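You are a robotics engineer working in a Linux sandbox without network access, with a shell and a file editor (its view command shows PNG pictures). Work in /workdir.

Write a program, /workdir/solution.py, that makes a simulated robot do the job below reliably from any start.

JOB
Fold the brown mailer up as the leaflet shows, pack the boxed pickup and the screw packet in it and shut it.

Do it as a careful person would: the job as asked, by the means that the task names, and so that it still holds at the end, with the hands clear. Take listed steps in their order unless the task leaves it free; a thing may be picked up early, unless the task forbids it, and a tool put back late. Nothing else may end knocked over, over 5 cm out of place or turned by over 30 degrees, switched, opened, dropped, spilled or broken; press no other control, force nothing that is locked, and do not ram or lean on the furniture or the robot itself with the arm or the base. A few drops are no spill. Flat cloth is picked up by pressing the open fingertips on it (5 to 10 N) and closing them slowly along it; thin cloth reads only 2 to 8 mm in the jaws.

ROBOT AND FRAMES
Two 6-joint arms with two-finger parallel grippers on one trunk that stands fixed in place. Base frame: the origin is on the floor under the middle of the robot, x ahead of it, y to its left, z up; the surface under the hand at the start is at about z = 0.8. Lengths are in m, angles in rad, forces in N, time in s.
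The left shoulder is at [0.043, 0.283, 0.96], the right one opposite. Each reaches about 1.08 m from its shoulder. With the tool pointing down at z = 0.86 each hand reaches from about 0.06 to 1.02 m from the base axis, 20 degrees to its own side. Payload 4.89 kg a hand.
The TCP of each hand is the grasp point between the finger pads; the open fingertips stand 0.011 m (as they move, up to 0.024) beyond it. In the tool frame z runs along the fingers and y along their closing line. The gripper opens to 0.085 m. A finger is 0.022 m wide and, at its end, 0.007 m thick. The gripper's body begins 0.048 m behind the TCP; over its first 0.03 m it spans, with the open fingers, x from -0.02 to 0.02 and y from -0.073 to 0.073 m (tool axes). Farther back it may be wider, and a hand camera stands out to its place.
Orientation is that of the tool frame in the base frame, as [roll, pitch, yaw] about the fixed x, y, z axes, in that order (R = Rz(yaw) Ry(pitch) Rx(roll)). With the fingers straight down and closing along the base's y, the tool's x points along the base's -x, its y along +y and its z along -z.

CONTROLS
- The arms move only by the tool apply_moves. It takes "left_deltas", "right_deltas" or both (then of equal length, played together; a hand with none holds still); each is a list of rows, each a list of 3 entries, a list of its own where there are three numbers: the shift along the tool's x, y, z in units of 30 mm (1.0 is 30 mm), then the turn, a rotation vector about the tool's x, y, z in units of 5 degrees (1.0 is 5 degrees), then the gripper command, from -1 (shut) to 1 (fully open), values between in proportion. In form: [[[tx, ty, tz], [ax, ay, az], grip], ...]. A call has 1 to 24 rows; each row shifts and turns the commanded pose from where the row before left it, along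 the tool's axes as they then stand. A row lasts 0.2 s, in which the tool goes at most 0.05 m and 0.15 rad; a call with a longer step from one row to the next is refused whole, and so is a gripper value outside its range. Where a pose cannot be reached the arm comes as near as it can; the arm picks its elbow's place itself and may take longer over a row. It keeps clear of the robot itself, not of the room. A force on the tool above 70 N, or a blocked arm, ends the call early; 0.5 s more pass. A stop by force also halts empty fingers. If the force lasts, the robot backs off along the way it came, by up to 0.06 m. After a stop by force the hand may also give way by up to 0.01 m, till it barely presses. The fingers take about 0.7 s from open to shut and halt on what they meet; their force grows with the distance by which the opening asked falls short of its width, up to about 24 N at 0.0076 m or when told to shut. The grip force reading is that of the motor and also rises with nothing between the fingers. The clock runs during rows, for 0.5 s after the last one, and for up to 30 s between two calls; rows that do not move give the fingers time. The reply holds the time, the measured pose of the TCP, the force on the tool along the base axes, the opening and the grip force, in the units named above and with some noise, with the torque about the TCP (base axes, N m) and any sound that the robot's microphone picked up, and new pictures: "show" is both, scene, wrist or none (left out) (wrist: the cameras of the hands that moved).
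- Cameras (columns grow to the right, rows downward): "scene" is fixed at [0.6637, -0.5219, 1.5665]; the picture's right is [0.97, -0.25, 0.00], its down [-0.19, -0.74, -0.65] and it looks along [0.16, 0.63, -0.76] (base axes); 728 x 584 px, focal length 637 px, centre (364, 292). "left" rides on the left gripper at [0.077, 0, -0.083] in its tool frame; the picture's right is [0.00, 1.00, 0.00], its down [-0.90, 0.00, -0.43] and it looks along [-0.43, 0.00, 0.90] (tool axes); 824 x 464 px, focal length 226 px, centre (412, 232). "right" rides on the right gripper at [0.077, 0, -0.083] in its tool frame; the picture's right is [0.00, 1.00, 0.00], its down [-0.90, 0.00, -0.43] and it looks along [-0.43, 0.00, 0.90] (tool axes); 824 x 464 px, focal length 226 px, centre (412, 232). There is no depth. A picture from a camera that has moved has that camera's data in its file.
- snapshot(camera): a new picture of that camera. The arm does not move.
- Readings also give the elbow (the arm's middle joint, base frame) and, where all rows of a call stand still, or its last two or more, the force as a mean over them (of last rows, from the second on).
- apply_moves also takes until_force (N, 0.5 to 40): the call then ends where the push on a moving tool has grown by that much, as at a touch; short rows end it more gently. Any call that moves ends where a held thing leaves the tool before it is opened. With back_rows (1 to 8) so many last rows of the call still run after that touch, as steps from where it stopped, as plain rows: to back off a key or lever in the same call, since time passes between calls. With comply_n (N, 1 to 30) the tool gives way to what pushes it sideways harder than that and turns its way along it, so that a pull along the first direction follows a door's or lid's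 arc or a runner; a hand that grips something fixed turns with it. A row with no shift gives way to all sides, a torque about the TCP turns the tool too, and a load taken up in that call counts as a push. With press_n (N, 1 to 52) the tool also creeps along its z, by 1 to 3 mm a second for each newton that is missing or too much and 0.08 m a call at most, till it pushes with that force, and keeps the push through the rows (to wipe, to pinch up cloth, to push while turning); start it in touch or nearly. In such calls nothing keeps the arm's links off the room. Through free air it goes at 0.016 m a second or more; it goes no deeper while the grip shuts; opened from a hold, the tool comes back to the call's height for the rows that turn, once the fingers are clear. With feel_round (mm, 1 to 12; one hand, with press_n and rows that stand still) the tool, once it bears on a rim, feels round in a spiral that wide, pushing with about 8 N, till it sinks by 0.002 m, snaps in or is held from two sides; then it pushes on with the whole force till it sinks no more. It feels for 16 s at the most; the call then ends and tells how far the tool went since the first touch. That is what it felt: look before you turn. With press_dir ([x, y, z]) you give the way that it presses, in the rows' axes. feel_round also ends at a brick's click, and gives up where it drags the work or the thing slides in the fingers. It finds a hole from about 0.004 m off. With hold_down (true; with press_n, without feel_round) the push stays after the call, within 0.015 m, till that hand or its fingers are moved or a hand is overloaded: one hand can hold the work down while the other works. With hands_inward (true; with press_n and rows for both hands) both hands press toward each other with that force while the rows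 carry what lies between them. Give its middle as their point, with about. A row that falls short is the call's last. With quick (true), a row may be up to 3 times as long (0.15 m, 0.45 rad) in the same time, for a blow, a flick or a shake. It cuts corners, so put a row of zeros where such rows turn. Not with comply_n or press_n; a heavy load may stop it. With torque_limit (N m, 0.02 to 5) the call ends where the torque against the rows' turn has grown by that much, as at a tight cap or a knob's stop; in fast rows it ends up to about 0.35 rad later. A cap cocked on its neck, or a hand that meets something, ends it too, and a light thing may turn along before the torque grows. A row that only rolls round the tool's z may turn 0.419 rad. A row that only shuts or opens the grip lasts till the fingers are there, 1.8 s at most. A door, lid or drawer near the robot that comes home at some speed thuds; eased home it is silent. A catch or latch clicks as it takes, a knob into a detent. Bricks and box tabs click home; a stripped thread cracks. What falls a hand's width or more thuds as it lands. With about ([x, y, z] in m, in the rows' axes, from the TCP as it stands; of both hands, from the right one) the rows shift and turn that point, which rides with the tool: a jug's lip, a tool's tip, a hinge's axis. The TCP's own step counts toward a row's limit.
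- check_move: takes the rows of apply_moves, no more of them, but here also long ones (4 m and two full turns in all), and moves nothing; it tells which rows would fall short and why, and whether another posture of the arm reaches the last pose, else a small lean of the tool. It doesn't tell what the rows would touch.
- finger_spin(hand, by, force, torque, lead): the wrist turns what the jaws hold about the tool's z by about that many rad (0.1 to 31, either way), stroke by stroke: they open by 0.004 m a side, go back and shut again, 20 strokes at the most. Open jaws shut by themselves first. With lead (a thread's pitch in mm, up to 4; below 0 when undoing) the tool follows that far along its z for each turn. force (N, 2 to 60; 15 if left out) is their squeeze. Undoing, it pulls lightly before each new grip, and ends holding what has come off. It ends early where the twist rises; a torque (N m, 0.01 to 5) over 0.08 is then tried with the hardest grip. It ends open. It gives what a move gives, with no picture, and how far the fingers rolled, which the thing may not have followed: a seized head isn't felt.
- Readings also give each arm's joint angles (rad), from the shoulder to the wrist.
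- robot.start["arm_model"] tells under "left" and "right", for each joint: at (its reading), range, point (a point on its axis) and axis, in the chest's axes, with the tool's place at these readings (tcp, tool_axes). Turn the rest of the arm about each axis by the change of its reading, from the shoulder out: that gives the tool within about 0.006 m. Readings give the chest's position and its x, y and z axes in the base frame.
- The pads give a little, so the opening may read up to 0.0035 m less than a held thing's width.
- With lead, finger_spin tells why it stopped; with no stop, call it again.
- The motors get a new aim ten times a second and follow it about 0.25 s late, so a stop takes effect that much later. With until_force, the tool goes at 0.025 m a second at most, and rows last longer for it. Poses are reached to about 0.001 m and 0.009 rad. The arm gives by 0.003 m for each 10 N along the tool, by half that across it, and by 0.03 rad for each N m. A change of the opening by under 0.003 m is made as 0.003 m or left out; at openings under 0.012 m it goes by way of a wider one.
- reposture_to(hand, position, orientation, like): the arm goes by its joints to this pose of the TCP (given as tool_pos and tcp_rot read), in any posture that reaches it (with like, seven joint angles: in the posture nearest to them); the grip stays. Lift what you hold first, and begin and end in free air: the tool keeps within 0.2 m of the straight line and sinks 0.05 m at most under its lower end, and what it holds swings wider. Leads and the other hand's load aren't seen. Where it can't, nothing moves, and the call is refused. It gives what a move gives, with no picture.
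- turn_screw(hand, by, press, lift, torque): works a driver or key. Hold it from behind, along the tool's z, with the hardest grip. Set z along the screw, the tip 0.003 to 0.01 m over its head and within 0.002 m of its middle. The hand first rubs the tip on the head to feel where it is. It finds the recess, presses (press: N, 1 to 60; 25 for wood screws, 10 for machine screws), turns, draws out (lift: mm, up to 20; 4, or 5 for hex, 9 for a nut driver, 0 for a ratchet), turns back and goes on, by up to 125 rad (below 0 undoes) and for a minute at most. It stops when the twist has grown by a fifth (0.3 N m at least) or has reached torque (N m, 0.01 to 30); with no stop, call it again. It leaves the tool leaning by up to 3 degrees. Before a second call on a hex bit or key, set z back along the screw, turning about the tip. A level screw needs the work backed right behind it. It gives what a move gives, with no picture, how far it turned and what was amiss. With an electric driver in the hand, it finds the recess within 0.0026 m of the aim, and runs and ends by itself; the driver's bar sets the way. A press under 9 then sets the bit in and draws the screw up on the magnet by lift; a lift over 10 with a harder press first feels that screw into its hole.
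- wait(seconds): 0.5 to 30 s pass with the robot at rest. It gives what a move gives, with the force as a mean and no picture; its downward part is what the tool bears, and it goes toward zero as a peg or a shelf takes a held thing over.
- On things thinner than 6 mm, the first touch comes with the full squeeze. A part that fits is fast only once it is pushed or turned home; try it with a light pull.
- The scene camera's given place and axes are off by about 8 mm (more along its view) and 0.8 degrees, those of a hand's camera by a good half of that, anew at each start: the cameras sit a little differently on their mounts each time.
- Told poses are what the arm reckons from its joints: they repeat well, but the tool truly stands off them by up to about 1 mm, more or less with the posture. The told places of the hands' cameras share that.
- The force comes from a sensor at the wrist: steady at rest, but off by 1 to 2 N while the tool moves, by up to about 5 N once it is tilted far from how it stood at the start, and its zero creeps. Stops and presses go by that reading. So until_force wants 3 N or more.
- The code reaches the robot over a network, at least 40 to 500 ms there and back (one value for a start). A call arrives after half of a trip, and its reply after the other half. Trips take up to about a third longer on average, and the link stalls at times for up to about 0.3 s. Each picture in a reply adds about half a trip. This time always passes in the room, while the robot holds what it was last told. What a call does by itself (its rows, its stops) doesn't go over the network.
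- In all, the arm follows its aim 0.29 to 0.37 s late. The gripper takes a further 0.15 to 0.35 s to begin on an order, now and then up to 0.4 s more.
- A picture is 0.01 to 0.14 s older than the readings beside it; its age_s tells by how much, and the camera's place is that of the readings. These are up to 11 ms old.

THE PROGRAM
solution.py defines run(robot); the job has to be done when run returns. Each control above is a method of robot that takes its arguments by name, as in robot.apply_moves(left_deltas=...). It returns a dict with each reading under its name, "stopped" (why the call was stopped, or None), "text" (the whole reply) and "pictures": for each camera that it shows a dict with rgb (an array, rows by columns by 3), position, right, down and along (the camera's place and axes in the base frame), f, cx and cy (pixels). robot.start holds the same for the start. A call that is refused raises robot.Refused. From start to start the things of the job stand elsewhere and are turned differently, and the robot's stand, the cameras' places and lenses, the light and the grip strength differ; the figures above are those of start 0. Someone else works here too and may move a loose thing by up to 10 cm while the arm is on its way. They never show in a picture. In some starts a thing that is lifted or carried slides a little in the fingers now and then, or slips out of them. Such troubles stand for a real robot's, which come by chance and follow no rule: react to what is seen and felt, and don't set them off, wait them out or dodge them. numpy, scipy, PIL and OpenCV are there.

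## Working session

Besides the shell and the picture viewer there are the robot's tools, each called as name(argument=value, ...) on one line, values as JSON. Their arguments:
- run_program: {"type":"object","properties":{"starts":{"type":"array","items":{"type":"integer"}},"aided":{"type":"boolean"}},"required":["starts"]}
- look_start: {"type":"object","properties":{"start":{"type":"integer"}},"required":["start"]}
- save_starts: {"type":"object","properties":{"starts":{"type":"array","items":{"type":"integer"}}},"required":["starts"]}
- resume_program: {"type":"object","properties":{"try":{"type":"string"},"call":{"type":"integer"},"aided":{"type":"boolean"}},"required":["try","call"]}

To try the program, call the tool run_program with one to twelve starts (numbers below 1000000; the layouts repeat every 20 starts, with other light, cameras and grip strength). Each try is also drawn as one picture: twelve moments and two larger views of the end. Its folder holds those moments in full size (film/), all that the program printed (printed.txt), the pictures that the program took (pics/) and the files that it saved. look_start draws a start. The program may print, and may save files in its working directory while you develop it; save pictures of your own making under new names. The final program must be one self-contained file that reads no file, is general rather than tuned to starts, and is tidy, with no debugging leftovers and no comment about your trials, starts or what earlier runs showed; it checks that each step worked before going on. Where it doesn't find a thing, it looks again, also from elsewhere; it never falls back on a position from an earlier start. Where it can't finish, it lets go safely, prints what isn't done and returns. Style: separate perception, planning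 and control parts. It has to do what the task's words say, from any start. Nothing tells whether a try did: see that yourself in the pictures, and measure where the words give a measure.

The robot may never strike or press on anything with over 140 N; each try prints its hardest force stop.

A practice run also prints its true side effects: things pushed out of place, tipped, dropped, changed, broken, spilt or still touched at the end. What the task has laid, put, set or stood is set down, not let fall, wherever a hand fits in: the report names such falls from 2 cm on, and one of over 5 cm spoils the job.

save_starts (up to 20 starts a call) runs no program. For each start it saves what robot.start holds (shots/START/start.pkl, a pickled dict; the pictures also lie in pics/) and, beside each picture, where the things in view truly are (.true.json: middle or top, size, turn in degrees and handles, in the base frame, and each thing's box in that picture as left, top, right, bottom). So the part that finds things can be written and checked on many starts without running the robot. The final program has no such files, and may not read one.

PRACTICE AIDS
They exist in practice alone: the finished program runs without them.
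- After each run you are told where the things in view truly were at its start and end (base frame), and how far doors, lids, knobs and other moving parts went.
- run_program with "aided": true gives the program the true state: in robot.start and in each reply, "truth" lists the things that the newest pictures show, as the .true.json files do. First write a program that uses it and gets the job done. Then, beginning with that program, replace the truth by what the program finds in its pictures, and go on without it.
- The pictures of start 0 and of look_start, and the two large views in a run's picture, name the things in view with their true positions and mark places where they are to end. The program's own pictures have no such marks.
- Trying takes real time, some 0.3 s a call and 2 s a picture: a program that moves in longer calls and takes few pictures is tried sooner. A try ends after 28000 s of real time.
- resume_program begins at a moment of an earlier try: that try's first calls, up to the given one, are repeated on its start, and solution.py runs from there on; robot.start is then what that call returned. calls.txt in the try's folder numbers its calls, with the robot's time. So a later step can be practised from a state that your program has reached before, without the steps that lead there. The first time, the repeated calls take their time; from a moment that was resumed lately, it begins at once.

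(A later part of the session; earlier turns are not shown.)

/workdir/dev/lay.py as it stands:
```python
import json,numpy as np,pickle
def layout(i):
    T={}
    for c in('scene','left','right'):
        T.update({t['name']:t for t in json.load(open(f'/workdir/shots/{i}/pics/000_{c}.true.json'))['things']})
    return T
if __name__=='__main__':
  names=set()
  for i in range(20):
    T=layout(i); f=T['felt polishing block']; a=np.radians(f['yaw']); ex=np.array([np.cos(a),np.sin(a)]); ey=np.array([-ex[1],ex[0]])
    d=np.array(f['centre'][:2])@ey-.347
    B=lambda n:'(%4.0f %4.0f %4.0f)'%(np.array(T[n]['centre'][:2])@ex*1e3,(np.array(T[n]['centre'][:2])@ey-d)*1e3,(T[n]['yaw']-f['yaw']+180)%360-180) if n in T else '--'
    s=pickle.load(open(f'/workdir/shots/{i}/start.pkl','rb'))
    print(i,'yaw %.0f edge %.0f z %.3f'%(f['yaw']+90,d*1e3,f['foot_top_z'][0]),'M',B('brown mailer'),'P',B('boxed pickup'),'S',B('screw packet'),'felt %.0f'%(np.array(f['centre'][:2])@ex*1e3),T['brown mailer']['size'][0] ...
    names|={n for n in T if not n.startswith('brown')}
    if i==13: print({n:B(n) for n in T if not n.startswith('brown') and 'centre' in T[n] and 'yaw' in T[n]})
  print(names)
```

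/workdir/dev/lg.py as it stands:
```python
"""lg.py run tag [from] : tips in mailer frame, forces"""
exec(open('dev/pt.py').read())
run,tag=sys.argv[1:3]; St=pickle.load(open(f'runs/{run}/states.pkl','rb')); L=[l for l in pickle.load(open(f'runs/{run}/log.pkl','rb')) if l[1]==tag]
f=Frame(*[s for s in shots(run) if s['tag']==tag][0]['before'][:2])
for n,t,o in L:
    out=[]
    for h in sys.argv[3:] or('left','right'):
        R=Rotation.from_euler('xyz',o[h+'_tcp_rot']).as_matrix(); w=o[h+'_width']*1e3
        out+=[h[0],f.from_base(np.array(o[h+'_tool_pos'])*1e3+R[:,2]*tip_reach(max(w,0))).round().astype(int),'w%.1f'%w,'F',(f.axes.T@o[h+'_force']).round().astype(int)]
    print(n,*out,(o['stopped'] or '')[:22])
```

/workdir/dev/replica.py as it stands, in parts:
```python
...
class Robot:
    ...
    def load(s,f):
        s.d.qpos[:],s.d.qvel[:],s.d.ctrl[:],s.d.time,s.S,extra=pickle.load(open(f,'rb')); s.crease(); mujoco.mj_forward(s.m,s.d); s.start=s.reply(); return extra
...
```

run_program(starts=[0,2,4,6,10,11,16,18], aided=true)

```text
start 0: the program ran to its end; ended at 1429 s after 515 calls; force stops 0; side effects: none; picture: runs/051_start0/film.png
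truly, at the start (base frame, m): brown mailer middle [0.774, -0.011, 0.801], turned 68.0 degrees; boxed pickup middle [0.816, 0.265, 0.809], turned -167.0 degrees; brown mailer inside top [0.77, -0.009, 0.803], turned 68.0 degrees; screw packet middle [0.916, -0.15, 0.808], turned -76.0 degrees; brown mailer left inner wall middle [0.706, -0.18, 0.801], turned to -0.0 degrees (shut 90.0, open 0.0); brown mailer tuck flap middle [0.569, 0.072, 0.801], turned to -0.0 degrees (shut 90.0, open 0.0); brown mailer left wall top middle [0.718, -0.151, 0.801], turned to -0.0 degrees (shut 90.0, open 0.0); brown mailer right lid wing middle [0.672, 0.137, 0.801], turned to 0.0 degrees (shut 90.0, open 0.0); brown mailer left back ear middle [0.666, -0.08, 0.801], turned to 0.0 degrees (shut 90.0, open 0.0); brown mailer left outer wall middle [0.73, -0.12, 0.801], turned to -0.0 degrees (shut 90.0, open 0.0); brown mailer left lid wing middle [0.598, -0.046, 0.801], turned to 0.0 degrees (shut 90.0, open 0.0); brown mailer lid middle [0.635, 0.046, 0.801], turned to -0.0 degrees (shut 90.0, open 0.0); felt polishing block middle [0.766, -0.42, 0.818], turned -82.0 degrees; brown mailer left front ear middle [0.804, -0.136, 0.801], turned to -0.0 degrees (shut 90.0, open 0.0); brown mailer right back ear middle [0.744, 0.115, 0.801], turned to 0.0 degrees (shut 90.0, open 0.0); brown mailer back wall middle [0.703, 0.018, 0.801], turned to -0.0 degrees (shut 90.0, open 0.0)
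truly, at the end (base frame, m): brown mailer left wall top middle [0.517, 0.074, 0.861], turned to 89.3 degrees (shut 90.0, open 0.0); brown mailer right wall top middle [0.508, -0.096, 0.861], turned to 88.6 degrees (shut 90.0, open 0.0); brown mailer left outer wall middle [0.517, 0.077, 0.831], turned to 89.5 degrees (shut 90.0, open 0.0); brown mailer left lid wing middle [0.517, 0.065, 0.839], turned to 91.9 degrees (shut 90.0, open 0.0); brown mailer left inner wall middle [0.517, 0.07, 0.832], turned to 90.0 degrees (shut 90.0, open 0.0); brown mailer right lid wing middle [0.509, -0.087, 0.839], turned to 91.3 degrees (shut 90.0, open 0.0); brown mailer right outer wall middle [0.508, -0.099, 0.831], turned to 89.5 degrees (shut 90.0, open 0.0); brown mailer right inner wall middle [0.508, -0.092, 0.832], turned to 90.7 degrees (shut 90.0, open 0.0); brown mailer lid middle [0.513, -0.011, 0.861], turned to 88.6 degrees (shut 90.0, open 0.0); brown mailer back wall middle [0.558, -0.013, 0.831], turned to 91.2 degrees (shut 90.0, open 0.0); brown mailer tuck flap middle [0.469, -0.009, 0.835], turned to 91.0 degrees (shut 90.0, open 0.0); brown mailer front wall middle [0.466, -0.009, 0.831], turned to 89.2 degrees (shut 90.0, open 0.0); felt polishing block middle [0.766, -0.42, 0.818], turned -82.0 degrees; bench tuner switch middle [0.942, 0.324, 0.845], turned to -0.0 degrees (shut 0.0, open 50.0)
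truly, parts that move: brown mailer left inner wall turns from 90 (shut) to 0 (open) degrees: -0 at the start, -0 to 108.5 on the way, 90 at the end; brown mailer tuck flap turns from 90 (shut) to 0 (open) degrees: -0 at the start, -4.1 to 131.3 on the way, 91 at the end; brown mailer left wall top turns from 90 (shut) to 0 (open) degrees: -0 at the start, -0.4 to 98.9 on the way, 89.3 at the end; brown mailer right lid wing turns from 90 (shut) to 0 (open) degrees: 0 at the start, 0 to 164.3 on the way, 91.3 at the end; brown mailer left back ear turns from 90 (shut) to 0 (open) degrees: 0 at the start, -27.6 to 163.2 on the way, 89.4 at the end; brown mailer left outer wall turns from 90 (shut) to 0 (open) degrees: -0 at the start, -0.2 to 90.4 on the way, 89.5 at the end; brown mailer left lid wing turns from 90 (shut) to 0 (open) degrees: 0 at the start, -0.9 to 163 on the way, 91.9 at the end; brown mailer lid turns from 90 (shut) to 0 (open) degrees: -0 at the start, -61.1 to 88.6 on the way, 88.6 at the end
edge 365 yaw 7.6 z 800.0 #22; hook #36 d(4 -4 1); hook #49 d(21 -6 17); hook #62 d(22 8 28); hook #75 d(12 8 15); hook #88 d(4 9 3); hook #101; hook #116 fw=42; front #134 fw=88 rfe=-14 lfe=-14; carry1 #148; back1 #175 bw=43; back2 #195 bw=89 rbe=-12 lbe=-12; carry2 #209; earsR #232 fw=79 bw=78 rfe=92 rbe=84; earsL #255 lfe=89 lbe=84; liftR #276 fw=88 row=44; sideR #310 d(4 0 -0) bw=90 row=89 rwt=97/89 riw=93 #294 lost #296 click; liftL #331 low=45; sideL #367 low=88 lwt=96/89 liw=92 #351 lost #354 click; bend #384 l=-32; pack1 #408; pack2 #432; wingR #451 rlw=92; tuck #469 tf=74; wingL #491 llw=92; shut #504 l=88 tf=87; shut #515;

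start 2: the program ran to its end; ended at 1207 s after 508 calls; force stops 0; side effects: none; picture: runs/051_start2/film.png
truly, at the start (base frame, m): brown mailer middle [0.693, 0.055, 0.801], turned 82.0 degrees; boxed pickup middle [0.753, 0.353, 0.809], turned 160.0 degrees; brown mailer inside top [0.689, 0.056, 0.803], turned 82.0 degrees; screw packet middle [0.842, -0.078, 0.808], turned -49.0 degrees; brown mailer right inner wall middle [0.719, 0.236, 0.801], turned to -0.0 degrees (shut 90.0, open 0.0); brown mailer right wall top middle [0.714, 0.205, 0.801], turned to -0.0 degrees (shut 90.0, open 0.0); brown mailer right back ear middle [0.634, 0.17, 0.801], turned to 0.0 degrees (shut 90.0, open 0.0); brown mailer right lid wing middle [0.558, 0.174, 0.801], turned to 0.0 degrees (shut 90.0, open 0.0); brown mailer right outer wall middle [0.709, 0.172, 0.801], turned to -0.0 degrees (shut 90.0, open 0.0); bench tuner switch middle [0.855, 0.386, 0.845], turned to -0.0 degrees (shut 0.0, open 50.0); brown mailer right front ear middle [0.781, 0.149, 0.801], turned to -0.0 degrees (shut 90.0, open 0.0); brown mailer left back ear middle [0.604, -0.038, 0.801], turned to 0.0 degrees (shut 90.0, open 0.0); brown mailer left lid wing middle [0.531, -0.021, 0.801], turned to 0.0 degrees (shut 90.0, open 0.0); brown mailer left inner wall middle [0.667, -0.126, 0.801], turned to -0.0 degrees (shut 90.0, open 0.0); brown mailer left wall top middle [0.672, -0.094, 0.801], turned to -0.0 degrees (shut 90.0, open 0.0); brown mailer back wall middle [0.617, 0.066, 0.801], turned to -0.0 degrees (shut 90.0, open 0.0)
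truly, at the end (base frame, m): brown mailer right wall top middle [0.514, -0.092, 0.861], turned to 89.5 degrees (shut 90.0, open 0.0); brown mailer left wall top middle [0.515, 0.079, 0.861], turned to 90.3 degrees (shut 90.0, open 0.0); brown mailer right lid wing middle [0.515, -0.084, 0.839], turned to 89.0 degrees (shut 90.0, open 0.0); brown mailer right outer wall middle [0.514, -0.095, 0.831], turned to 89.5 degrees (shut 90.0, open 0.0); brown mailer left lid wing middle [0.515, 0.07, 0.839], turned to 91.1 degrees (shut 90.0, open 0.0); brown mailer left outer wall middle [0.515, 0.082, 0.831], turned to 89.5 degrees (shut 90.0, open 0.0); brown mailer right inner wall middle [0.514, -0.088, 0.832], turned to 89.8 degrees (shut 90.0, open 0.0); brown mailer left inner wall middle [0.515, 0.075, 0.832], turned to 89.0 degrees (shut 90.0, open 0.0); brown mailer lid middle [0.515, -0.007, 0.861], turned to 88.8 degrees (shut 90.0, open 0.0); brown mailer back wall middle [0.56, -0.007, 0.831], turned to 91.1 degrees (shut 90.0, open 0.0); felt polishing block middle [0.704, -0.364, 0.818], turned -81.0 degrees; brown mailer tuck flap middle [0.47, -0.006, 0.835], turned to 90.8 degrees (shut 90.0, open 0.0); brown mailer front wall middle [0.467, -0.006, 0.831], turned to 89.3 degrees (shut 90.0, open 0.0); cloths drawer middle [0.513, -0.142, 0.671], slid to 0.0 (shut 0.0, open 0.336); bench tuner switch middle [0.855, 0.386, 0.845], turned to -0.0 degrees (shut 0.0, open 50.0); open wax tin middle [0.862, -0.338, 0.81], turned -81.0 degrees
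truly, parts that move: brown mailer right inner wall turns from 90 (shut) to 0 (open) degrees: -0 at the start, -0 to 110.2 on the way, 89.8 at the end; brown mailer right wall top turns from 90 (shut) to 0 (open) degrees: -0 at the start, -0 to 96.3 on the way, 89.5 at the end; brown mailer right back ear turns from 90 (shut) to 0 (open) degrees: 0 at the start, -23.9 to 161.4 on the way, 89.4 at the end; brown mailer right lid wing turns from 90 (shut) to 0 (open) degrees: 0 at the start, 0 to 163.6 on the way, 89 at the end; brown mailer right outer wall turns from 90 (shut) to 0 (open) degrees: -0 at the start, -0 to 90.4 on the way, 89.5 at the end; bench tuner switch turns from 0 (shut) to 50 (open) degrees: -0 at the start, -0 to -0 on the way, -0 at the end; brown mailer right front ear turns from 90 (shut) to 0 (open) degrees: -0 at the start, -43.7 to 161.3 on the way, 89.4 at the end; brown mailer left back ear turns from 90 (shut) to 0 (open) degrees: 0 at the start, -23.9 to 166.1 on the way, 89.4 at the end
edge 295 yaw 9.2 z 800.0 #22; hook #36 d(3 -7 -1); hook #48 d(14 -4 13); hook #61 d(13 6 29); hook #74 d(9 5 19); hook #86 d(5 8 3); hook #98; hook #113 fw=45 F34; front #131 fw=91 rfe=-24 lfe=-22 F34; carry1 #145; back1 #172 bw=42; back2 #192 bw=88 rbe=-10 lbe=-10 F35; carry2 #206; earsR #229 fw=81 bw=76 rfe=87 rbe=80 F30; earsL #252 lfe=88 lbe=85; liftR #273 fw=91 row=44; sideR #307 bw=89 row=89 rwt=99/90 riw=91 #291 lost #294 click; liftL #328 low=44; sideL #360 low=89 lwt=98/90 liw=92 #345 click #346 lost; bend #377 l=-32; pack1 #401 d(1 4 1); pack2 #425; wingR #444 rlw=89; tuck #462 tf=73; wingL #484 llw=90; shut #497 d(1 -3 -0) l=89 tf=82; shut #508 tf=86;

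start 4: the program ran to its end; ended at 1415 s after 573 calls; force stops 0; side effects: none; picture: runs/051_start4/film.png
truly, at the start (base frame, m): brown mailer middle [0.63, -0.122, 0.801], turned 75.0 degrees; boxed pickup middle [0.732, 0.208, 0.809], turned -95.0 degrees; brown mailer inside top [0.626, -0.121, 0.803], turned 75.0 degrees; screw packet middle [0.804, -0.221, 0.808], turned -77.0 degrees; felt polishing block middle [0.681, -0.496, 0.818], turned -83.0 degrees; brown mailer right lid wing middle [0.511, 0.012, 0.801], turned to 0.0 degrees (shut 90.0, open 0.0); brown mailer right back ear middle [0.586, -0.002, 0.801], turned to 0.0 degrees (shut 90.0, open 0.0); brown mailer right inner wall middle [0.678, 0.054, 0.801], turned to -0.0 degrees (shut 90.0, open 0.0); brown mailer right wall top middle [0.67, 0.023, 0.801], turned to -0.0 degrees (shut 90.0, open 0.0); brown mailer right outer wall middle [0.661, -0.008, 0.801], turned to -0.0 degrees (shut 90.0, open 0.0); brown mailer left inner wall middle [0.582, -0.299, 0.801], turned to -0.0 degrees (shut 90.0, open 0.0); open wax tin middle [0.84, -0.477, 0.81], turned -83.0 degrees; brown mailer left wall top middle [0.591, -0.268, 0.801], turned to -0.0 degrees (shut 90.0, open 0.0); brown mailer left front ear middle [0.674, -0.243, 0.801], turned to -0.0 degrees (shut 90.0, open 0.0); brown mailer lid middle [0.485, -0.083, 0.801], turned to -0.0 degrees (shut 90.0, open 0.0); brown mailer tuck flap middle [0.417, -0.064, 0.801], turned to -0.0 degrees (shut 90.0, open 0.0)
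truly, at the end (base frame, m): brown mailer left wall top middle [0.511, 0.083, 0.861], turned to 86.8 degrees (shut 90.0, open 0.0); brown mailer right wall top middle [0.507, -0.087, 0.861], turned to 87.6 degrees (shut 90.0, open 0.0); brown mailer left outer wall middle [0.511, 0.087, 0.831], turned to 89.5 degrees (shut 90.0, open 0.0); brown mailer right lid wing middle [0.508, -0.079, 0.839], turned to 89.7 degrees (shut 90.0, open 0.0); brown mailer left lid wing middle [0.512, 0.075, 0.839], turned to 90.7 degrees (shut 90.0, open 0.0); brown mailer right outer wall middle [0.506, -0.09, 0.831], turned to 89.5 degrees (shut 90.0, open 0.0); brown mailer left inner wall middle [0.511, 0.08, 0.832], turned to 92.5 degrees (shut 90.0, open 0.0); brown mailer right inner wall middle [0.507, -0.083, 0.832], turned to 91.7 degrees (shut 90.0, open 0.0); brown mailer lid middle [0.509, -0.002, 0.86], turned to 88.9 degrees (shut 90.0, open 0.0); brown mailer back wall middle [0.555, -0.003, 0.831], turned to 91.2 degrees (shut 90.0, open 0.0); brown mailer tuck flap middle [0.465, 0.0, 0.834], turned to 90.7 degrees (shut 90.0, open 0.0); brown mailer front wall middle [0.462, 0.0, 0.831], turned to 89.2 degrees (shut 90.0, open 0.0); cloths drawer middle [0.501, -0.265, 0.671], slid to 0.0 (shut 0.0, open 0.336); bench tuner switch middle [0.868, 0.246, 0.845], turned to -0.0 degrees (shut 0.0, open 50.0); felt polishing block middle [0.681, -0.496, 0.818], turned -83.0 degrees; strings drawer middle [0.433, 0.311, 0.671], slid to 0.0 (shut 0.0, open 0.336)
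truly, parts that move: brown mailer right lid wing turns from 90 (shut) to 0 (open) degrees: 0 at the start, 0 to 163.7 on the way, 89.7 at the end; brown mailer right back ear turns from 90 (shut) to 0 (open) degrees: 0 at the start, -10.8 to 158.6 on the way, 89.4 at the end; brown mailer right inner wall turns from 90 (shut) to 0 (open) degrees: -0 at the start, -0 to 109.6 on the way, 91.7 at the end; brown mailer right wall top turns from 90 (shut) to 0 (open) degrees: -0 at the start, -0 to 92.1 on the way, 87.6 at the end; brown mailer right outer wall turns from 90 (shut) to 0 (open) degrees: -0 at the start, -0 to 90.4 on the way, 89.5 at the end; brown mailer left inner wall turns from 90 (shut) to 0 (open) degrees: -0 at the start, -0 to 107.4 on the way, 92.5 at the end; brown mailer left wall top turns from 90 (shut) to 0 (open) degrees: -0 at the start, -0.2 to 98.9 on the way, 86.8 at the end; brown mailer left front ear turns from 90 (shut) to 0 (open) degrees: -0 at the start, -16.9 to 167.8 on the way, 89.4 at the end
edge 279 yaw 6.8 z 800.0 #22; hook #35 d(1 -16 3); hook #49 d(18 -10 17) ERR(-6 3 -1); hook #63 d(30 7 33); hook #77 d(21 12 27); hook #92 d(4 3 5); hook #106 d(2 7 1); hook #121; hook #136 fw=34; front #154 fw=85 rfe=-6 lfe=-5; carry1 #168; back1 #195 bw=42; back2 #215 bw=85; carry2 #229; earsR #252 fw=73 bw=71 rfe=91 rbe=81; earsL #275 d(10 17 -17) fw=78 lfe=3; earsL #298 fw=73 lfe=84 lbe=83; liftR #319 fw=85 row=44; sideR #355 fw=91 bw=89 row=89 rwt=97/88 riw=93 #337 lost #342 click; liftL #376 low=44; sideL #411 low=89 lwt=94/87 liw=96 #398 click; carry3 #425; bend #442 l=-31; pack1 #466 d(-0 4 -1); pack2 #490; wingR #509 rlw=90; tuck #527 tf=75; wingL #549 llw=90; shut #562 d(1 -3 1) ERR(-0 -2 1) l=90 tf=85; shut #573;

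start 6: the program ran to its end; ended at 1085 s after 458 calls; force stops 0; side effects: none; picture: runs/051_start6/film.png
truly, at the start (base frame, m): brown mailer middle [0.671, -0.095, 0.801], turned -103.0 degrees; boxed pickup middle [0.765, 0.174, 0.809], turned 21.0 degrees; brown mailer inside top [0.674, -0.096, 0.803], turned -103.0 degrees; screw packet middle [0.759, -0.332, 0.808], turned -82.0 degrees; brown mailer right inner wall middle [0.629, -0.273, 0.801], turned to -0.0 degrees (shut 90.0, open 0.0); brown mailer left inner wall middle [0.712, 0.083, 0.801], turned to -0.0 degrees (shut 90.0, open 0.0); brown mailer right wall top middle [0.637, -0.242, 0.801], turned to -0.0 degrees (shut 90.0, open 0.0); brown mailer right outer wall middle [0.644, -0.21, 0.801], turned to -0.0 degrees (shut 90.0, open 0.0); brown mailer right front ear middle [0.574, -0.181, 0.801], turned to -0.0 degrees (shut 90.0, open 0.0); brown mailer left wall top middle [0.704, 0.052, 0.801], turned to -0.0 degrees (shut 90.0, open 0.0); brown mailer left front ear middle [0.622, 0.024, 0.801], turned to -0.0 degrees (shut 90.0, open 0.0); brown mailer right back ear middle [0.719, -0.214, 0.801], turned to 0.0 degrees (shut 90.0, open 0.0); brown mailer left outer wall middle [0.697, 0.02, 0.801], turned to -0.0 degrees (shut 90.0, open 0.0); brown mailer front wall middle [0.597, -0.078, 0.801], turned to -0.0 degrees (shut 90.0, open 0.0); brown mailer right lid wing middle [0.795, -0.224, 0.801], turned to 0.0 degrees (shut 90.0, open 0.0); brown mailer left back ear middle [0.767, -0.009, 0.801], turned to 0.0 degrees (shut 90.0, open 0.0)
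truly, at the end (base frame, m): brown mailer right wall top middle [0.508, -0.088, 0.861], turned to 89.6 degrees (shut 90.0, open 0.0); brown mailer left wall top middle [0.509, 0.082, 0.861], turned to 89.9 degrees (shut 90.0, open 0.0); brown mailer right outer wall middle [0.508, -0.092, 0.831], turned to 89.5 degrees (shut 90.0, open 0.0); brown mailer right lid wing middle [0.509, -0.08, 0.838], turned to 88.9 degrees (shut 90.0, open 0.0); brown mailer left outer wall middle [0.509, 0.085, 0.831], turned to 89.5 degrees (shut 90.0, open 0.0); brown mailer right inner wall middle [0.508, -0.084, 0.832], turned to 89.7 degrees (shut 90.0, open 0.0); brown mailer left lid wing middle [0.51, 0.074, 0.838], turned to 90.2 degrees (shut 90.0, open 0.0); brown mailer left inner wall middle [0.509, 0.078, 0.832], turned to 89.4 degrees (shut 90.0, open 0.0); brown mailer lid middle [0.509, -0.003, 0.86], turned to 90.0 degrees (shut 90.0, open 0.0); brown mailer back wall middle [0.554, -0.003, 0.831], turned to 91.2 degrees (shut 90.0, open 0.0); brown mailer tuck flap middle [0.465, -0.003, 0.833], turned to 89.6 degrees (shut 90.0, open 0.0); brown mailer front wall middle [0.462, -0.003, 0.831], turned to 89.2 degrees (shut 90.0, open 0.0); strings drawer middle [0.544, 0.298, 0.671], slid to 0.0 (shut 0.0, open 0.336); felt polishing block middle [0.573, -0.546, 0.818], turned -98.0 degrees; mailer leaflet middle [0.978, -0.297, 0.943], turned -98.0 degrees
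truly, parts that move: brown mailer right inner wall turns from 90 (shut) to 0 (open) degrees: -0 at the start, -0 to 105 on the way, 89.7 at the end; brown mailer left inner wall turns from 90 (shut) to 0 (open) degrees: -0 at the start, -0 to 102.1 on the way, 89.4 at the end; brown mailer right wall top turns from 90 (shut) to 0 (open) degrees: -0 at the start, -0 to 91.9 on the way, 89.6 at the end; brown mailer right outer wall turns from 90 (shut) to 0 (open) degrees: -0 at the start, -0 to 90.4 on the way, 89.5 at the end; brown mailer right front ear turns from 90 (shut) to 0 (open) degrees: -0 at the start, -27.9 to 161.1 on the way, 89.4 at the end; brown mailer left wall top turns from 90 (shut) to 0 (open) degrees: -0 at the start, -0.4 to 98.9 on the way, 89.9 at the end; brown mailer left front ear turns from 90 (shut) to 0 (open) degrees: -0 at the start, -27.9 to 164.2 on the way, 89.4 at the end; brown mailer right back ear turns from 90 (shut) to 0 (open) degrees: 0 at the start, -19.2 to 157.9 on the way, 89.4 at the end
edge 308 yaw -8.0 z 800.0 #22; hook #37 d(-0 28 -3); hook #50 d(-0 3 -1); hook #65 fw=44; front #83 fw=89 rfe=-14 lfe=-16; carry1 #97; back1 #124 bw=42; back2 #144 bw=87 rbe=-8 lbe=-6; carry2 #158; earsR #181 fw=78 bw=76 rfe=86 rbe=78; earsL #204 lfe=88 lbe=84; liftR #225 fw=88 row=43; sideR #257 bw=89 row=89 rwt=99/90 riw=91 #242 lost #244 click; liftL #278 low=43; sideL #310 low=89 lwt=96/90 liw=94/89 #295 lost #296 click; bend #327 l=-32; pack1 #351; pack2 #375; wingR #394 rlw=88; tuck #412 tf=74; wingL #434 llw=91; shut #447 d(0 -4 -0) l=90 tf=82; shut #458 tf=86;

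start 10: the program ran to its end; ended at 1250 s after 513 calls; force stops 0; side effects: none; picture: runs/051_start10/film.png
truly, at the start (base frame, m): brown mailer middle [0.696, 0.009, 0.801], turned 137.0 degrees; boxed pickup middle [0.87, 0.163, 0.809], turned -62.0 degrees; brown mailer inside top [0.693, 0.006, 0.803], turned 137.0 degrees; screw packet middle [0.917, -0.174, 0.808], turned -69.0 degrees; brown mailer tuck flap middle [0.545, -0.152, 0.801], turned to -0.0 degrees (shut 90.0, open 0.0); brown mailer left lid wing middle [0.665, -0.168, 0.801], turned to 0.0 degrees (shut 90.0, open 0.0); brown mailer right inner wall middle [0.562, 0.134, 0.801], turned to -0.0 degrees (shut 90.0, open 0.0); brown mailer lid middle [0.593, -0.101, 0.801], turned to -0.0 degrees (shut 90.0, open 0.0); brown mailer right wall top middle [0.585, 0.112, 0.801], turned to -0.0 degrees (shut 90.0, open 0.0); brown mailer right outer wall middle [0.609, 0.09, 0.801], turned to -0.0 degrees (shut 90.0, open 0.0); brown mailer right front ear middle [0.67, 0.135, 0.801], turned to -0.0 degrees (shut 90.0, open 0.0); brown mailer right back ear middle [0.568, 0.027, 0.801], turned to 0.0 degrees (shut 90.0, open 0.0); brown mailer right lid wing middle [0.521, -0.033, 0.801], turned to 0.0 degrees (shut 90.0, open 0.0); brown mailer left back ear middle [0.721, -0.117, 0.801], turned to 0.0 degrees (shut 90.0, open 0.0); brown mailer back wall middle [0.644, -0.046, 0.801], turned to -0.0 degrees (shut 90.0, open 0.0); brown mailer front wall middle [0.747, 0.064, 0.801], turned to -0.0 degrees (shut 90.0, open 0.0)
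truly, at the end (base frame, m): brown mailer left wall top middle [0.497, 0.082, 0.86], turned to 90.6 degrees (shut 90.0, open 0.0); brown mailer right wall top middle [0.494, -0.088, 0.861], turned to 88.3 degrees (shut 90.0, open 0.0); brown mailer left lid wing middle [0.497, 0.074, 0.84], turned to 89.8 degrees (shut 90.0, open 0.0); brown mailer right lid wing middle [0.495, -0.08, 0.84], turned to 89.6 degrees (shut 90.0, open 0.0); brown mailer left outer wall middle [0.497, 0.086, 0.831], turned to 89.5 degrees (shut 90.0, open 0.0); brown mailer right outer wall middle [0.494, -0.092, 0.831], turned to 89.5 degrees (shut 90.0, open 0.0); brown mailer right inner wall middle [0.494, -0.084, 0.832], turned to 91.0 degrees (shut 90.0, open 0.0); brown mailer left inner wall middle [0.497, 0.078, 0.832], turned to 88.7 degrees (shut 90.0, open 0.0); brown mailer lid middle [0.496, -0.003, 0.861], turned to 88.1 degrees (shut 90.0, open 0.0); brown mailer back wall middle [0.541, -0.004, 0.831], turned to 91.1 degrees (shut 90.0, open 0.0); brown mailer tuck flap middle [0.452, -0.002, 0.836], turned to 91.5 degrees (shut 90.0, open 0.0); brown mailer front wall middle [0.449, -0.002, 0.831], turned to 89.3 degrees (shut 90.0, open 0.0); felt polishing block middle [0.765, -0.467, 0.818], turned -85.0 degrees
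truly, parts that move: brown mailer tuck flap turns from 90 (shut) to 0 (open) degrees: -0 at the start, -4.2 to 131.5 on the way, 91.5 at the end; brown mailer left lid wing turns from 90 (shut) to 0 (open) degrees: 0 at the start, -0.7 to 161.5 on the way, 89.8 at the end; brown mailer right inner wall turns from 90 (shut) to 0 (open) degrees: -0 at the start, -0 to 109.6 on the way, 91 at the end; brown mailer lid turns from 90 (shut) to 0 (open) degrees: -0 at the start, -61.8 to 88.1 on the way, 88.1 at the end; brown mailer right wall top turns from 90 (shut) to 0 (open) degrees: -0 at the start, -0 to 88.8 on the way, 88.3 at the end; brown mailer right outer wall turns from 90 (shut) to 0 (open) degrees: -0 at the start, -0 to 90.4 on the way, 89.5 at the end; brown mailer right front ear turns from 90 (shut) to 0 (open) degrees: -0 at the start, -18.6 to 165.6 on the way, 89.4 at the end; brown mailer right back ear turns from 90 (shut) to 0 (open) degrees: 0 at the start, -16.3 to 153.6 on the way, 89.4 at the end
edge 384 yaw 4.8 z 800.0 #22; hook #35 d(-7 -5 -0); hook #49 d(-25 3 -26); hook #63 d(-20 9 -28); hook #77 d(-9 4 -15); hook #91 d(-3 11 -4); hook #105; hook #120 fw=43; front #138 fw=86 rfe=-7 lfe=-9; carry1 #152; back1 #179 bw=42; back2 #199 bw=86 rbe=-4 lbe=-4; carry2 #213; earsR #236 fw=73 bw=76 rfe=90 rbe=82; earsL #259 lfe=93 lbe=84; liftR #280 fw=86 row=43; sideR #312 fw=90 bw=89 row=89 rwt=99/88 riw=90 #297 lost #299 click; liftL #333 low=43; sideL #365 low=89 lwt=98/91 liw=92 #350 lost #351 click; bend #382 l=-32; pack1 #406; pack2 #430; wingR #449 rlw=89; tuck #467 tf=75; wingL #489 llw=90; shut #502 l=89 tf=82; shut #513;

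start 11: the program ran to its end; ended at 1418 s after 517 calls; force stops 0; side effects: none; picture: runs/051_start11/film.png
truly, at the start (base frame, m): brown mailer middle [0.721, -0.038, 0.801], turned 153.0 degrees; boxed pickup middle [0.839, 0.12, 0.809], turned -176.0 degrees; brown mailer inside top [0.719, -0.042, 0.803], turned 153.0 degrees; screw packet middle [0.773, -0.323, 0.808], turned -74.0 degrees; brown mailer tuck flap middle [0.619, -0.234, 0.801], turned to -0.0 degrees (shut 90.0, open 0.0); brown mailer lid middle [0.651, -0.172, 0.801], turned to -0.0 degrees (shut 90.0, open 0.0); brown mailer right lid wing middle [0.565, -0.126, 0.801], turned to 0.0 degrees (shut 90.0, open 0.0); brown mailer left lid wing middle [0.739, -0.217, 0.801], turned to 0.0 degrees (shut 90.0, open 0.0); brown mailer back wall middle [0.686, -0.106, 0.801], turned to -0.0 degrees (shut 90.0, open 0.0); brown mailer right inner wall middle [0.559, 0.046, 0.801], turned to -0.0 degrees (shut 90.0, open 0.0); brown mailer right back ear middle [0.593, -0.056, 0.801], turned to 0.0 degrees (shut 90.0, open 0.0); brown mailer left back ear middle [0.78, -0.153, 0.801], turned to 0.0 degrees (shut 90.0, open 0.0); brown mailer right wall top middle [0.587, 0.032, 0.801], turned to -0.0 degrees (shut 90.0, open 0.0); brown mailer right front ear middle [0.662, 0.076, 0.801], turned to -0.0 degrees (shut 90.0, open 0.0); felt polishing block middle [0.579, -0.543, 0.818], turned -99.0 degrees; brown mailer right outer wall middle [0.616, 0.016, 0.801], turned to -0.0 degrees (shut 90.0, open 0.0)
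truly, at the end (base frame, m): brown mailer left wall top middle [0.514, 0.073, 0.861], turned to 87.6 degrees (shut 90.0, open 0.0); brown mailer right wall top middle [0.507, -0.097, 0.861], turned to 89.7 degrees (shut 90.0, open 0.0); brown mailer left outer wall middle [0.515, 0.077, 0.831], turned to 89.5 degrees (shut 90.0, open 0.0); brown mailer left lid wing middle [0.515, 0.064, 0.839], turned to 93.8 degrees (shut 90.0, open 0.0); brown mailer right lid wing middle [0.508, -0.088, 0.839], turned to 90.9 degrees (shut 90.0, open 0.0); brown mailer right outer wall middle [0.507, -0.1, 0.831], turned to 89.5 degrees (shut 90.0, open 0.0); brown mailer left inner wall middle [0.514, 0.07, 0.832], turned to 91.7 degrees (shut 90.0, open 0.0); brown mailer right inner wall middle [0.507, -0.093, 0.832], turned to 89.6 degrees (shut 90.0, open 0.0); brown mailer lid middle [0.511, -0.012, 0.86], turned to 88.9 degrees (shut 90.0, open 0.0); brown mailer back wall middle [0.557, -0.014, 0.831], turned to 91.2 degrees (shut 90.0, open 0.0); brown mailer tuck flap middle [0.467, -0.01, 0.834], turned to 90.7 degrees (shut 90.0, open 0.0); brown mailer front wall middle [0.464, -0.01, 0.831], turned to 89.2 degrees (shut 90.0, open 0.0); felt polishing block middle [0.579, -0.543, 0.818], turned -99.0 degrees; mailer leaflet middle [0.974, -0.269, 0.943], turned -103.0 degrees; bench tuner switch middle [0.958, 0.121, 0.845], turned to -0.0 degrees (shut 0.0, open 50.0); open wax tin middle [0.737, -0.568, 0.81], turned -99.0 degrees
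truly, parts that move: brown mailer tuck flap turns from 90 (shut) to 0 (open) degrees: -0 at the start, -4.2 to 132 on the way, 90.7 at the end; brown mailer lid turns from 90 (shut) to 0 (open) degrees: -0 at the start, -60.2 to 88.9 on the way, 88.9 at the end; brown mailer right lid wing turns from 90 (shut) to 0 (open) degrees: 0 at the start, 0 to 164 on the way, 90.9 at the end; brown mailer left lid wing turns from 90 (shut) to 0 (open) degrees: 0 at the start, -0.5 to 166.5 on the way, 93.8 at the end; brown mailer back wall turns from 90 (shut) to 0 (open) degrees: -0 at the start, -0 to 144.1 on the way, 91.2 at the end; brown mailer right inner wall turns from 90 (shut) to 0 (open) degrees: -0 at the start, -0 to 109.6 on the way, 89.6 at the end; brown mailer right back ear turns from 90 (shut) to 0 (open) degrees: 0 at the start, -17.8 to 159.2 on the way, 89.4 at the end; brown mailer left back ear turns from 90 (shut) to 0 (open) degrees: 0 at the start, -17.8 to 160 on the way, 89.4 at the end
edge 318 yaw -8.8 z 800.0 #22; hook #36 d(-16 -5 -1); hook #49 d(-30 9 -31); hook #63 d(-23 15 -28); hook #77 d(-5 4 -6); hook #91 d(-3 8 -1); hook #105; hook #120 fw=44; front #138 fw=89 rfe=-15 lfe=-16; carry1 #152; back1 #179 bw=42; back2 #199 bw=86 rbe=-6 lbe=-6; carry2 #213; earsR #236 fw=79 bw=74 rfe=88 rbe=82; earsL #259 lfe=91 lbe=81; liftR #280 fw=89 row=44; sideR #317 bw=89 row=89 rwt=96/90 riw=93 #300 lost #303 click #303 lost; liftL #338 low=44; sideL #369 low=88 lwt=97/88 liw=94 #356 click; bend #386 l=-32; pack1 #410 d(-1 3 -1); pack2 #434; wingR #453 rlw=91; tuck #471 tf=74; wingL #493 llw=94; shut #506 d(2 -5 -1) l=88 tf=80; shut #517 tf=85;

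start 16: the program ran to its end; ended at 1403 s after 514 calls; force stops 0; side effects: none; picture: runs/051_start16/film.png
truly, at the start (base frame, m): brown mailer middle [0.639, -0.18, 0.801], turned 58.0 degrees; boxed pickup middle [0.795, 0.111, 0.809], turned -97.0 degrees; brown mailer inside top [0.636, -0.178, 0.803], turned 58.0 degrees; screw packet middle [0.807, -0.28, 0.808], turned -63.0 degrees; brown mailer left inner wall middle [0.542, -0.335, 0.801], turned to -0.0 degrees (shut 90.0, open 0.0); brown mailer left wall top middle [0.559, -0.308, 0.801], turned to -0.0 degrees (shut 90.0, open 0.0); brown mailer left outer wall middle [0.576, -0.28, 0.801], turned to -0.0 degrees (shut 90.0, open 0.0); brown mailer left back ear middle [0.52, -0.229, 0.801], turned to 0.0 degrees (shut 90.0, open 0.0); brown mailer left front ear middle [0.646, -0.308, 0.801], turned to -0.0 degrees (shut 90.0, open 0.0); brown mailer left lid wing middle [0.46, -0.183, 0.801], turned to 0.0 degrees (shut 90.0, open 0.0); felt polishing block middle [0.621, -0.559, 0.818], turned -92.0 degrees; brown mailer right lid wing middle [0.564, -0.017, 0.801], turned to 0.0 degrees (shut 90.0, open 0.0); brown mailer tuck flap middle [0.452, -0.062, 0.801], turned to -0.0 degrees (shut 90.0, open 0.0); brown mailer back wall middle [0.574, -0.139, 0.801], turned to -0.0 degrees (shut 90.0, open 0.0); brown mailer front wall middle [0.703, -0.22, 0.801], turned to -0.0 degrees (shut 90.0, open 0.0); brown mailer lid middle [0.512, -0.1, 0.801], turned to -0.0 degrees (shut 90.0, open 0.0)
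truly, at the end (base frame, m): brown mailer left wall top middle [0.508, 0.075, 0.86], turned to 90.8 degrees (shut 90.0, open 0.0); brown mailer right wall top middle [0.503, -0.096, 0.861], turned to 89.2 degrees (shut 90.0, open 0.0); brown mailer left lid wing middle [0.508, 0.066, 0.84], turned to 92.4 degrees (shut 90.0, open 0.0); brown mailer left outer wall middle [0.508, 0.078, 0.831], turned to 89.5 degrees (shut 90.0, open 0.0); brown mailer right lid wing middle [0.504, -0.087, 0.84], turned to 90.4 degrees (shut 90.0, open 0.0); brown mailer right outer wall middle [0.503, -0.099, 0.831], turned to 89.5 degrees (shut 90.0, open 0.0); brown mailer lid middle [0.506, -0.01, 0.861], turned to 87.7 degrees (shut 90.0, open 0.0); brown mailer back wall middle [0.551, -0.012, 0.831], turned to 91.1 degrees (shut 90.0, open 0.0); brown mailer tuck flap middle [0.462, -0.009, 0.836], turned to 91.9 degrees (shut 90.0, open 0.0); brown mailer front wall middle [0.459, -0.009, 0.831], turned to 89.3 degrees (shut 90.0, open 0.0); cloths drawer middle [0.476, -0.305, 0.671], slid to 0.0 (shut 0.0, open 0.336); mailer leaflet middle [0.935, -0.238, 0.943], turned -91.0 degrees; bench tuner switch middle [0.912, 0.148, 0.845], turned to -0.0 degrees (shut 0.0, open 50.0); felt polishing block middle [0.621, -0.559, 0.818], turned -92.0 degrees; nut blank middle [0.848, 0.435, 0.806], turned -92.0 degrees; battery tester test button middle [0.939, 0.295, 0.842], slid to -0.0 (shut 0.0, open 0.004)
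truly, parts that move: brown mailer left inner wall turns from 90 (shut) to 0 (open) degrees: -0 at the start, -0 to 101.1 on the way, 88.5 at the end; brown mailer left wall top turns from 90 (shut) to 0 (open) degrees: -0 at the start, -0.5 to 98.6 on the way, 90.8 at the end; brown mailer left outer wall turns from 90 (shut) to 0 (open) degrees: -0 at the start, -0.5 to 90.4 on the way, 89.5 at the end; brown mailer left back ear turns from 90 (shut) to 0 (open) degrees: 0 at the start, -25 to 165.1 on the way, 89.4 at the end; brown mailer left front ear turns from 90 (shut) to 0 (open) degrees: -0 at the start, -43.3 to 164.3 on the way, 89.4 at the end; brown mailer left lid wing turns from 90 (shut) to 0 (open) degrees: 0 at the start, -1.1 to 164.1 on the way, 92.4 at the end; brown mailer right lid wing turns from 90 (shut) to 0 (open) degrees: 0 at the start, 0 to 163.3 on the way, 90.4 at the end; brown mailer tuck flap turns from 90 (shut) to 0 (open) degrees: -0 at the start, -4.1 to 128.2 on the way, 91.9 at the end
edge 297 yaw -1.6 z 800.0 #22; hook #36 d(2 -11 1); hook #49 d(33 -6 25); hook #62 d(31 12 32); hook #75 d(16 14 18); hook #88 d(5 11 6); hook #101; hook #116 fw=45 F34; front #134 fw=89 rfe=-21 lfe=-20; carry1 #148; back1 #175 bw=42; back2 #195 bw=88 rbe=-12 lbe=-11 F32; carry2 #209; earsR #232 fw=82 bw=77 rfe=89 rbe=88; earsL #255 lfe=89 lbe=88; liftR #276 fw=91 row=44; sideR #313 bw=89 row=88 rwt=96/89 riw=94 #294 lost #299 click #299 lost; liftL #334 low=44; sideL #366 low=89 lwt=99/91 liw=91 #351 lost #352 click; bend #383 l=-33; pack1 #407; pack2 #431; wingR #450 d(4 -2 0) rlw=90; tuck #468 d(4 -1 1) tf=76; wingL #490 llw=93; shut #503 d(0 -3 -1) l=91 tf=87; shut #514;

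start 18: the program ran to its end; ended at 1167 s after 509 calls; force stops 0; side effects: none; picture: runs/051_start18/film.png
truly, at the start (base frame, m): brown mailer middle [0.695, 0.039, 0.801], turned -43.0 degrees; boxed pickup middle [0.782, 0.36, 0.809], turned 4.0 degrees; brown mailer inside top [0.698, 0.042, 0.803], turned -43.0 degrees; screw packet middle [0.902, -0.037, 0.808], turned -63.0 degrees; brown mailer left inner wall middle [0.562, 0.163, 0.801], turned to -0.0 degrees (shut 90.0, open 0.0); brown mailer left wall top middle [0.585, 0.142, 0.801], turned to -0.0 degrees (shut 90.0, open 0.0); brown mailer left back ear middle [0.669, 0.165, 0.801], turned to 0.0 degrees (shut 90.0, open 0.0); brown mailer front wall middle [0.644, -0.017, 0.801], turned to -0.0 degrees (shut 90.0, open 0.0); brown mailer left lid wing middle [0.726, 0.216, 0.801], turned to 0.0 degrees (shut 90.0, open 0.0); brown mailer left outer wall middle [0.609, 0.119, 0.801], turned to -0.0 degrees (shut 90.0, open 0.0); brown mailer right front ear middle [0.722, -0.087, 0.801], turned to -0.0 degrees (shut 90.0, open 0.0); brown mailer left front ear middle [0.568, 0.056, 0.801], turned to -0.0 degrees (shut 90.0, open 0.0); felt polishing block middle [0.779, -0.315, 0.818], turned -77.0 degrees; brown mailer right outer wall middle [0.782, -0.042, 0.801], turned to -0.0 degrees (shut 90.0, open 0.0); brown mailer right wall top middle [0.806, -0.064, 0.801], turned to -0.0 degrees (shut 90.0, open 0.0)
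truly, at the end (base frame, m): brown mailer left wall top middle [0.508, 0.081, 0.861], turned to 90.4 degrees (shut 90.0, open 0.0); brown mailer right wall top middle [0.505, -0.089, 0.861], turned to 89.2 degrees (shut 90.0, open 0.0); brown mailer left lid wing middle [0.508, 0.072, 0.84], turned to 91.6 degrees (shut 90.0, open 0.0); brown mailer left outer wall middle [0.508, 0.084, 0.831], turned to 89.5 degrees (shut 90.0, open 0.0); brown mailer right lid wing middle [0.505, -0.082, 0.84], turned to 88.9 degrees (shut 90.0, open 0.0); brown mailer right outer wall middle [0.505, -0.093, 0.831], turned to 89.5 degrees (shut 90.0, open 0.0); brown mailer left inner wall middle [0.507, 0.077, 0.832], turned to 88.9 degrees (shut 90.0, open 0.0); brown mailer right inner wall middle [0.505, -0.086, 0.832], turned to 90.1 degrees (shut 90.0, open 0.0); brown mailer lid middle [0.506, -0.004, 0.861], turned to 88.1 degrees (shut 90.0, open 0.0); brown mailer back wall middle [0.552, -0.005, 0.831], turned to 91.2 degrees (shut 90.0, open 0.0); brown mailer tuck flap middle [0.462, -0.003, 0.836], turned to 91.5 degrees (shut 90.0, open 0.0); brown mailer front wall middle [0.459, -0.003, 0.831], turned to 89.2 degrees (shut 90.0, open 0.0); felt polishing block middle [0.779, -0.315, 0.818], turned -77.0 degrees; open wax tin middle [0.935, -0.279, 0.81], turned -77.0 degrees; bench tuner switch middle [0.887, 0.443, 0.845], turned to -0.0 degrees (shut 0.0, open 50.0)
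truly, parts that move: brown mailer left inner wall turns from 90 (shut) to 0 (open) degrees: -0 at the start, -0 to 102.5 on the way, 88.9 at the end; brown mailer left wall top turns from 90 (shut) to 0 (open) degrees: -0 at the start, -0.5 to 98.7 on the way, 90.4 at the end; brown mailer left back ear turns from 90 (shut) to 0 (open) degrees: 0 at the start, -22.7 to 164.4 on the way, 89.4 at the end; brown mailer front wall turns from 90 (shut) to 0 (open) degrees: -0 at the start, -0 to 148.4 on the way, 89.2 at the end; brown mailer left lid wing turns from 90 (shut) to 0 (open) degrees: 0 at the start, -0.8 to 165.5 on the way, 91.6 at the end; brown mailer left outer wall turns from 90 (shut) to 0 (open) degrees: -0 at the start, -0.6 to 90.4 on the way, 89.5 at the end; brown mailer right front ear turns from 90 (shut) to 0 (open) degrees: -0 at the start, -34.6 to 160.6 on the way, 89.4 at the end; brown mailer left front ear turns from 90 (shut) to 0 (open) degrees: -0 at the start, -34.6 to 166.4 on the way, 89.4 at the end
edge 351 yaw 12.8 z 800.0 #22; hook #37 d(5 5 1); hook #50 d(8 7 9); hook #63 d(4 8 1); hook #76; hook #91 fw=44; front #109 fw=89 rfe=-17 lfe=-18; carry1 #123; back1 #150 bw=41; back2 #170 bw=88 rbe=-10 lbe=-8; carry2 #184; earsR #207 fw=79 bw=76 rfe=88 rbe=85; earsL #230 lfe=90 lbe=84; liftR #251 fw=89 row=43; sideR #283 bw=89 row=90 rwt=96/89 riw=95/90 #268 lost #270 click; liftL #304 low=44; sideL #336 low=89 lwt=100/90 liw=90 #322 click #322 lost; bend #353 l=-31; While trying to pack the boxed pickup: stopped in row 16 (left hand): the held thing left the tool; the commanded pose is now the measured one
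pack1 #372 #364 lost; pack1 #396; pack2 #426; wingR #445 d(3 -2 0) rlw=88; tuck #463 tf=74; wingL #485 llw=92; shut #498 l=88 tf=84; shut #509;
```

```bash
cd /workdir; python3 dev/lg.py 051_start4 earsL; python3 - <<'E'
exec(open('dev/pt.py').read())
for f in sorted(glob.glob('runs/0[45][17]_*/log.pkl')):
    L=pickle.load(open(f,'rb')); o=[]
    for tag,h in(('hook','left'),('front','left'),('back1','left'),('back2','left'),('earsR','left'),('earsL','right')):
        v=[x[h+'_force'][2] for n,t,x in L if t==tag and x[h+'_tool_pos'][2]<.83 and x[h+'_width']<.002]; v=v[-4:] if tag=='hook' else v
        o.append('%s %.0f'%(tag,np.median(v)))
    print(f[5:16],*o)
E
python3 dev/lg.py 051_start18 pack1 left | head -20
```

```text
253 l [-196   44  201] w0.0 F [ 0  1 -1] r [30 -6 94] w0.0 F [-1 -1  1] 
255 l [-196   44  201] w0.0 F [ 0  1 -1] r [29 -6 18] w0.0 F [-1 -1  1] 
256 l [-196   44  201] w0.0 F [ 0  1 -1] r [30 -6  5] w0.0 F [ 0 -3  7] 
257 l [-152 -100   63] w0.0 F [ 1  3 -2] r [30 -6  5] w0.0 F [ 0 -3  6] 
258 l [-108 -100   23] w0.0 F [ 1  2 -2] r [30 -6  5] w0.0 F [ 0 -3  7] 
259 l [-96 -25  24] w0.0 F [ 1  0 -2] r [30 -4  5] w0.0 F [2 0 7] 
260 l [-58 -31  24] w0.0 F [ 0  1 -1] r [30 -4  5] w0.0 F [ 2 -1  7] 
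261 l [-116  -42   24] w0.0 F [ 1  2 -2] r [30 -5  5] w0.0 F [ 1 -1  6] 
262 l [-174  -42   79] w0.0 F [ 1  2 -2] r [30 -5  5] w0.0 F [ 1 -1  6] 
263 l [-151   99   64] w0.0 F [ 0  3 -2] r [30 -5  5] w0.0 F [ 1 -1  7] 
264 l [-107   99   24] w0.0 F [ 0  3 -2] r [30 -5  5] w0.0 F [ 1 -1  7] 
265 l [-97  25  23] w0.0 F [-1  1 -2] r [30 -5  5] w0.0 F [ 1 -1  7] 
266 l [-57  33  24] w0.0 F [ 0 -1 -1] r [30 -5  5] w0.0 F [ 2 -2  7] 
267 l [-117   41   24] w0.0 F [ 1  1 -2] r [30 -5  5] w0.0 F [ 2 -2  7] 
268 l [-174   29   78] w0.0 F [ 1  2 -2] r [30 -5  5] w0.0 F [ 2 -2  7] 
269 l [-174   29   78] w0.0 F [ 1  2 -2] r [ 30  -6 102] w0.0 F [-1 -1 -1] 
276 l [-195   43  201] w0.0 F [ 0  1 -1] r [36  3 93] w0.0 F [-1 -1  0] 
278 l [-195   43  201] w0.0 F [ 0  1 -1] r [36  3 18] w0.0 F [-1 -1  1] 
279 l [-195   43  201] w0.0 F [ 0  1 -1] r [36  3  5] w0.0 F [-1 -2  8] 
280 l [-164  -35   63] w0.0 F [ 1  3 -2] r [36  3  5] w0.0 F [-1 -3  9] 
281 l [-121  -48   23] w0.0 F [ 1  3 -2] r [36  3  5] w0.0 F [-1 -3  8] 
282 l [-91  21  24] w0.0 F [-1  2 -2] r [36  4  5] w0.0 F [ 0 -1  8] 
283 l [-55   5  25] w0.0 F [ 0  2 -1] r [36  4  5] w0.0 F [ 0 -1  8] 
284 l [-113   11   24] w0.0 F [ 1  3 -2] r [36  4  5] w0.0 F [ 0 -1  8] 
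285 l [-168   28   80] w0.0 F [ 1  2 -3] r [36  4  5] w0.0 F [ 1 -1  8] 
286 l [-106  155   64] w0.0 F [ 1  3 -2] r [36  4  5] w0.0 F [ 0 -1  8] 
287 l [-64 141  24] w0.0 F [ 1  3 -2] r [36  4  5] w0.0 F [ 0 -1  8] 
288 l [-76  68  24] w0.0 F [-1  2 -2] r [36  3  5] w0.0 F [-1 -4  9] 
289 l [-35  64  24] w0.0 F [-1 -1 -1] r [36  3  5] w0.0 F [ 0 -3  8] 
290 l [-90  89  24] w0.0 F [ 1  3 -2] r [36  3  5] w0.0 F [ 0 -3  8] 
291 l [-148   95   78] w0.0 F [ 1  2 -2] r [36  3  5] w0.0 F [ 0 -3  9] 
292 l [-148   95   78] w0.0 F [ 1  2 -2] r [ 37   3 102] w0.0 F [ 0 -2  0] 
047_start12 hook 25 front 22 back1 22 back2 26 earsR 23 earsL 20
047_start15 hook 19 front 18 back1 16 back2 19 earsR 16 earsL 14
047_start5/ hook 22 front 19 back1 21 back2 26 earsR 20 earsL 20
047_start8/ hook 22 front 20 back1 15 back2 23 earsR 16 earsL 18
051_start0/ hook 28 front 24 back1 24 back2 26 earsR 23 earsL 19
051_start10 hook 14 front 12 back1 12 back2 15 earsR 12 earsL 9
051_start11 hook 24 front 22 back1 20 back2 24 earsR 18 earsL 17
051_start16 hook 33 front 29 back1 27 back2 31 earsR 24 earsL 26
051_start18 hook 27 front 23 back1 21 back2 28 earsR 21 earsL 21
051_start2/ hook 33 front 33 back1 26 back2 34 earsR 28 earsL 24
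051_start4/ hook 14 front 11 back1 11 back2 10 earsR 7 earsL 8
051_start6/ hook 23 front 20 back1 19 back2 22 earsR 16 earsL 17
354 l [-190  187  249] w85.0 F [-1 -1  0] 
357 l [-355  228  139] w61.9 F [0 0 0] 
359 l [-361  267   50] w61.9 F [0 1 0] 
361 l [-360  267    9] w61.9 F [0 1 0] 
362 l [-360  267    4] w36.0 F [0 0 1] 
363 l [-361  267   45] w36.0 F [ 0  0 -1] 
364 l [-240  201   46] w26.6 F [-1  0  0] stopped in row 16 (lef
365 l [-240  201   46] w26.6 F [-1  0  0] 
366 l [-234  201  116] w26.6 F [-1  0  0] 
373 l [-190  185  250] w85.3 F [ 0 -1 -1] 
376 l [-254  167  139] w61.2 F [0 0 1] 
378 l [-253  206   50] w61.2 F [0 0 0] 
380 l [-253  207   10] w61.2 F [-1  0  0] 
381 l [-253  207    6] w36.0 F [0 0 1] 
382 l [-254  207   45] w36.0 F [ 0  0 -1] 
383 l [-239  199   47] w36.0 F [ 0  0 -1] 
385 l [ 1 -1 82] w36.0 F [-1  0 -1] 
386 l [ 1 -1 42] w36.0 F [0 0 0] 
387 l [ 1 -1 15] w36.0 F [0 0 0] stopped in row 14 (lef
388 l [ 1  0 17] w36.0 F [-1  0  0] 
```

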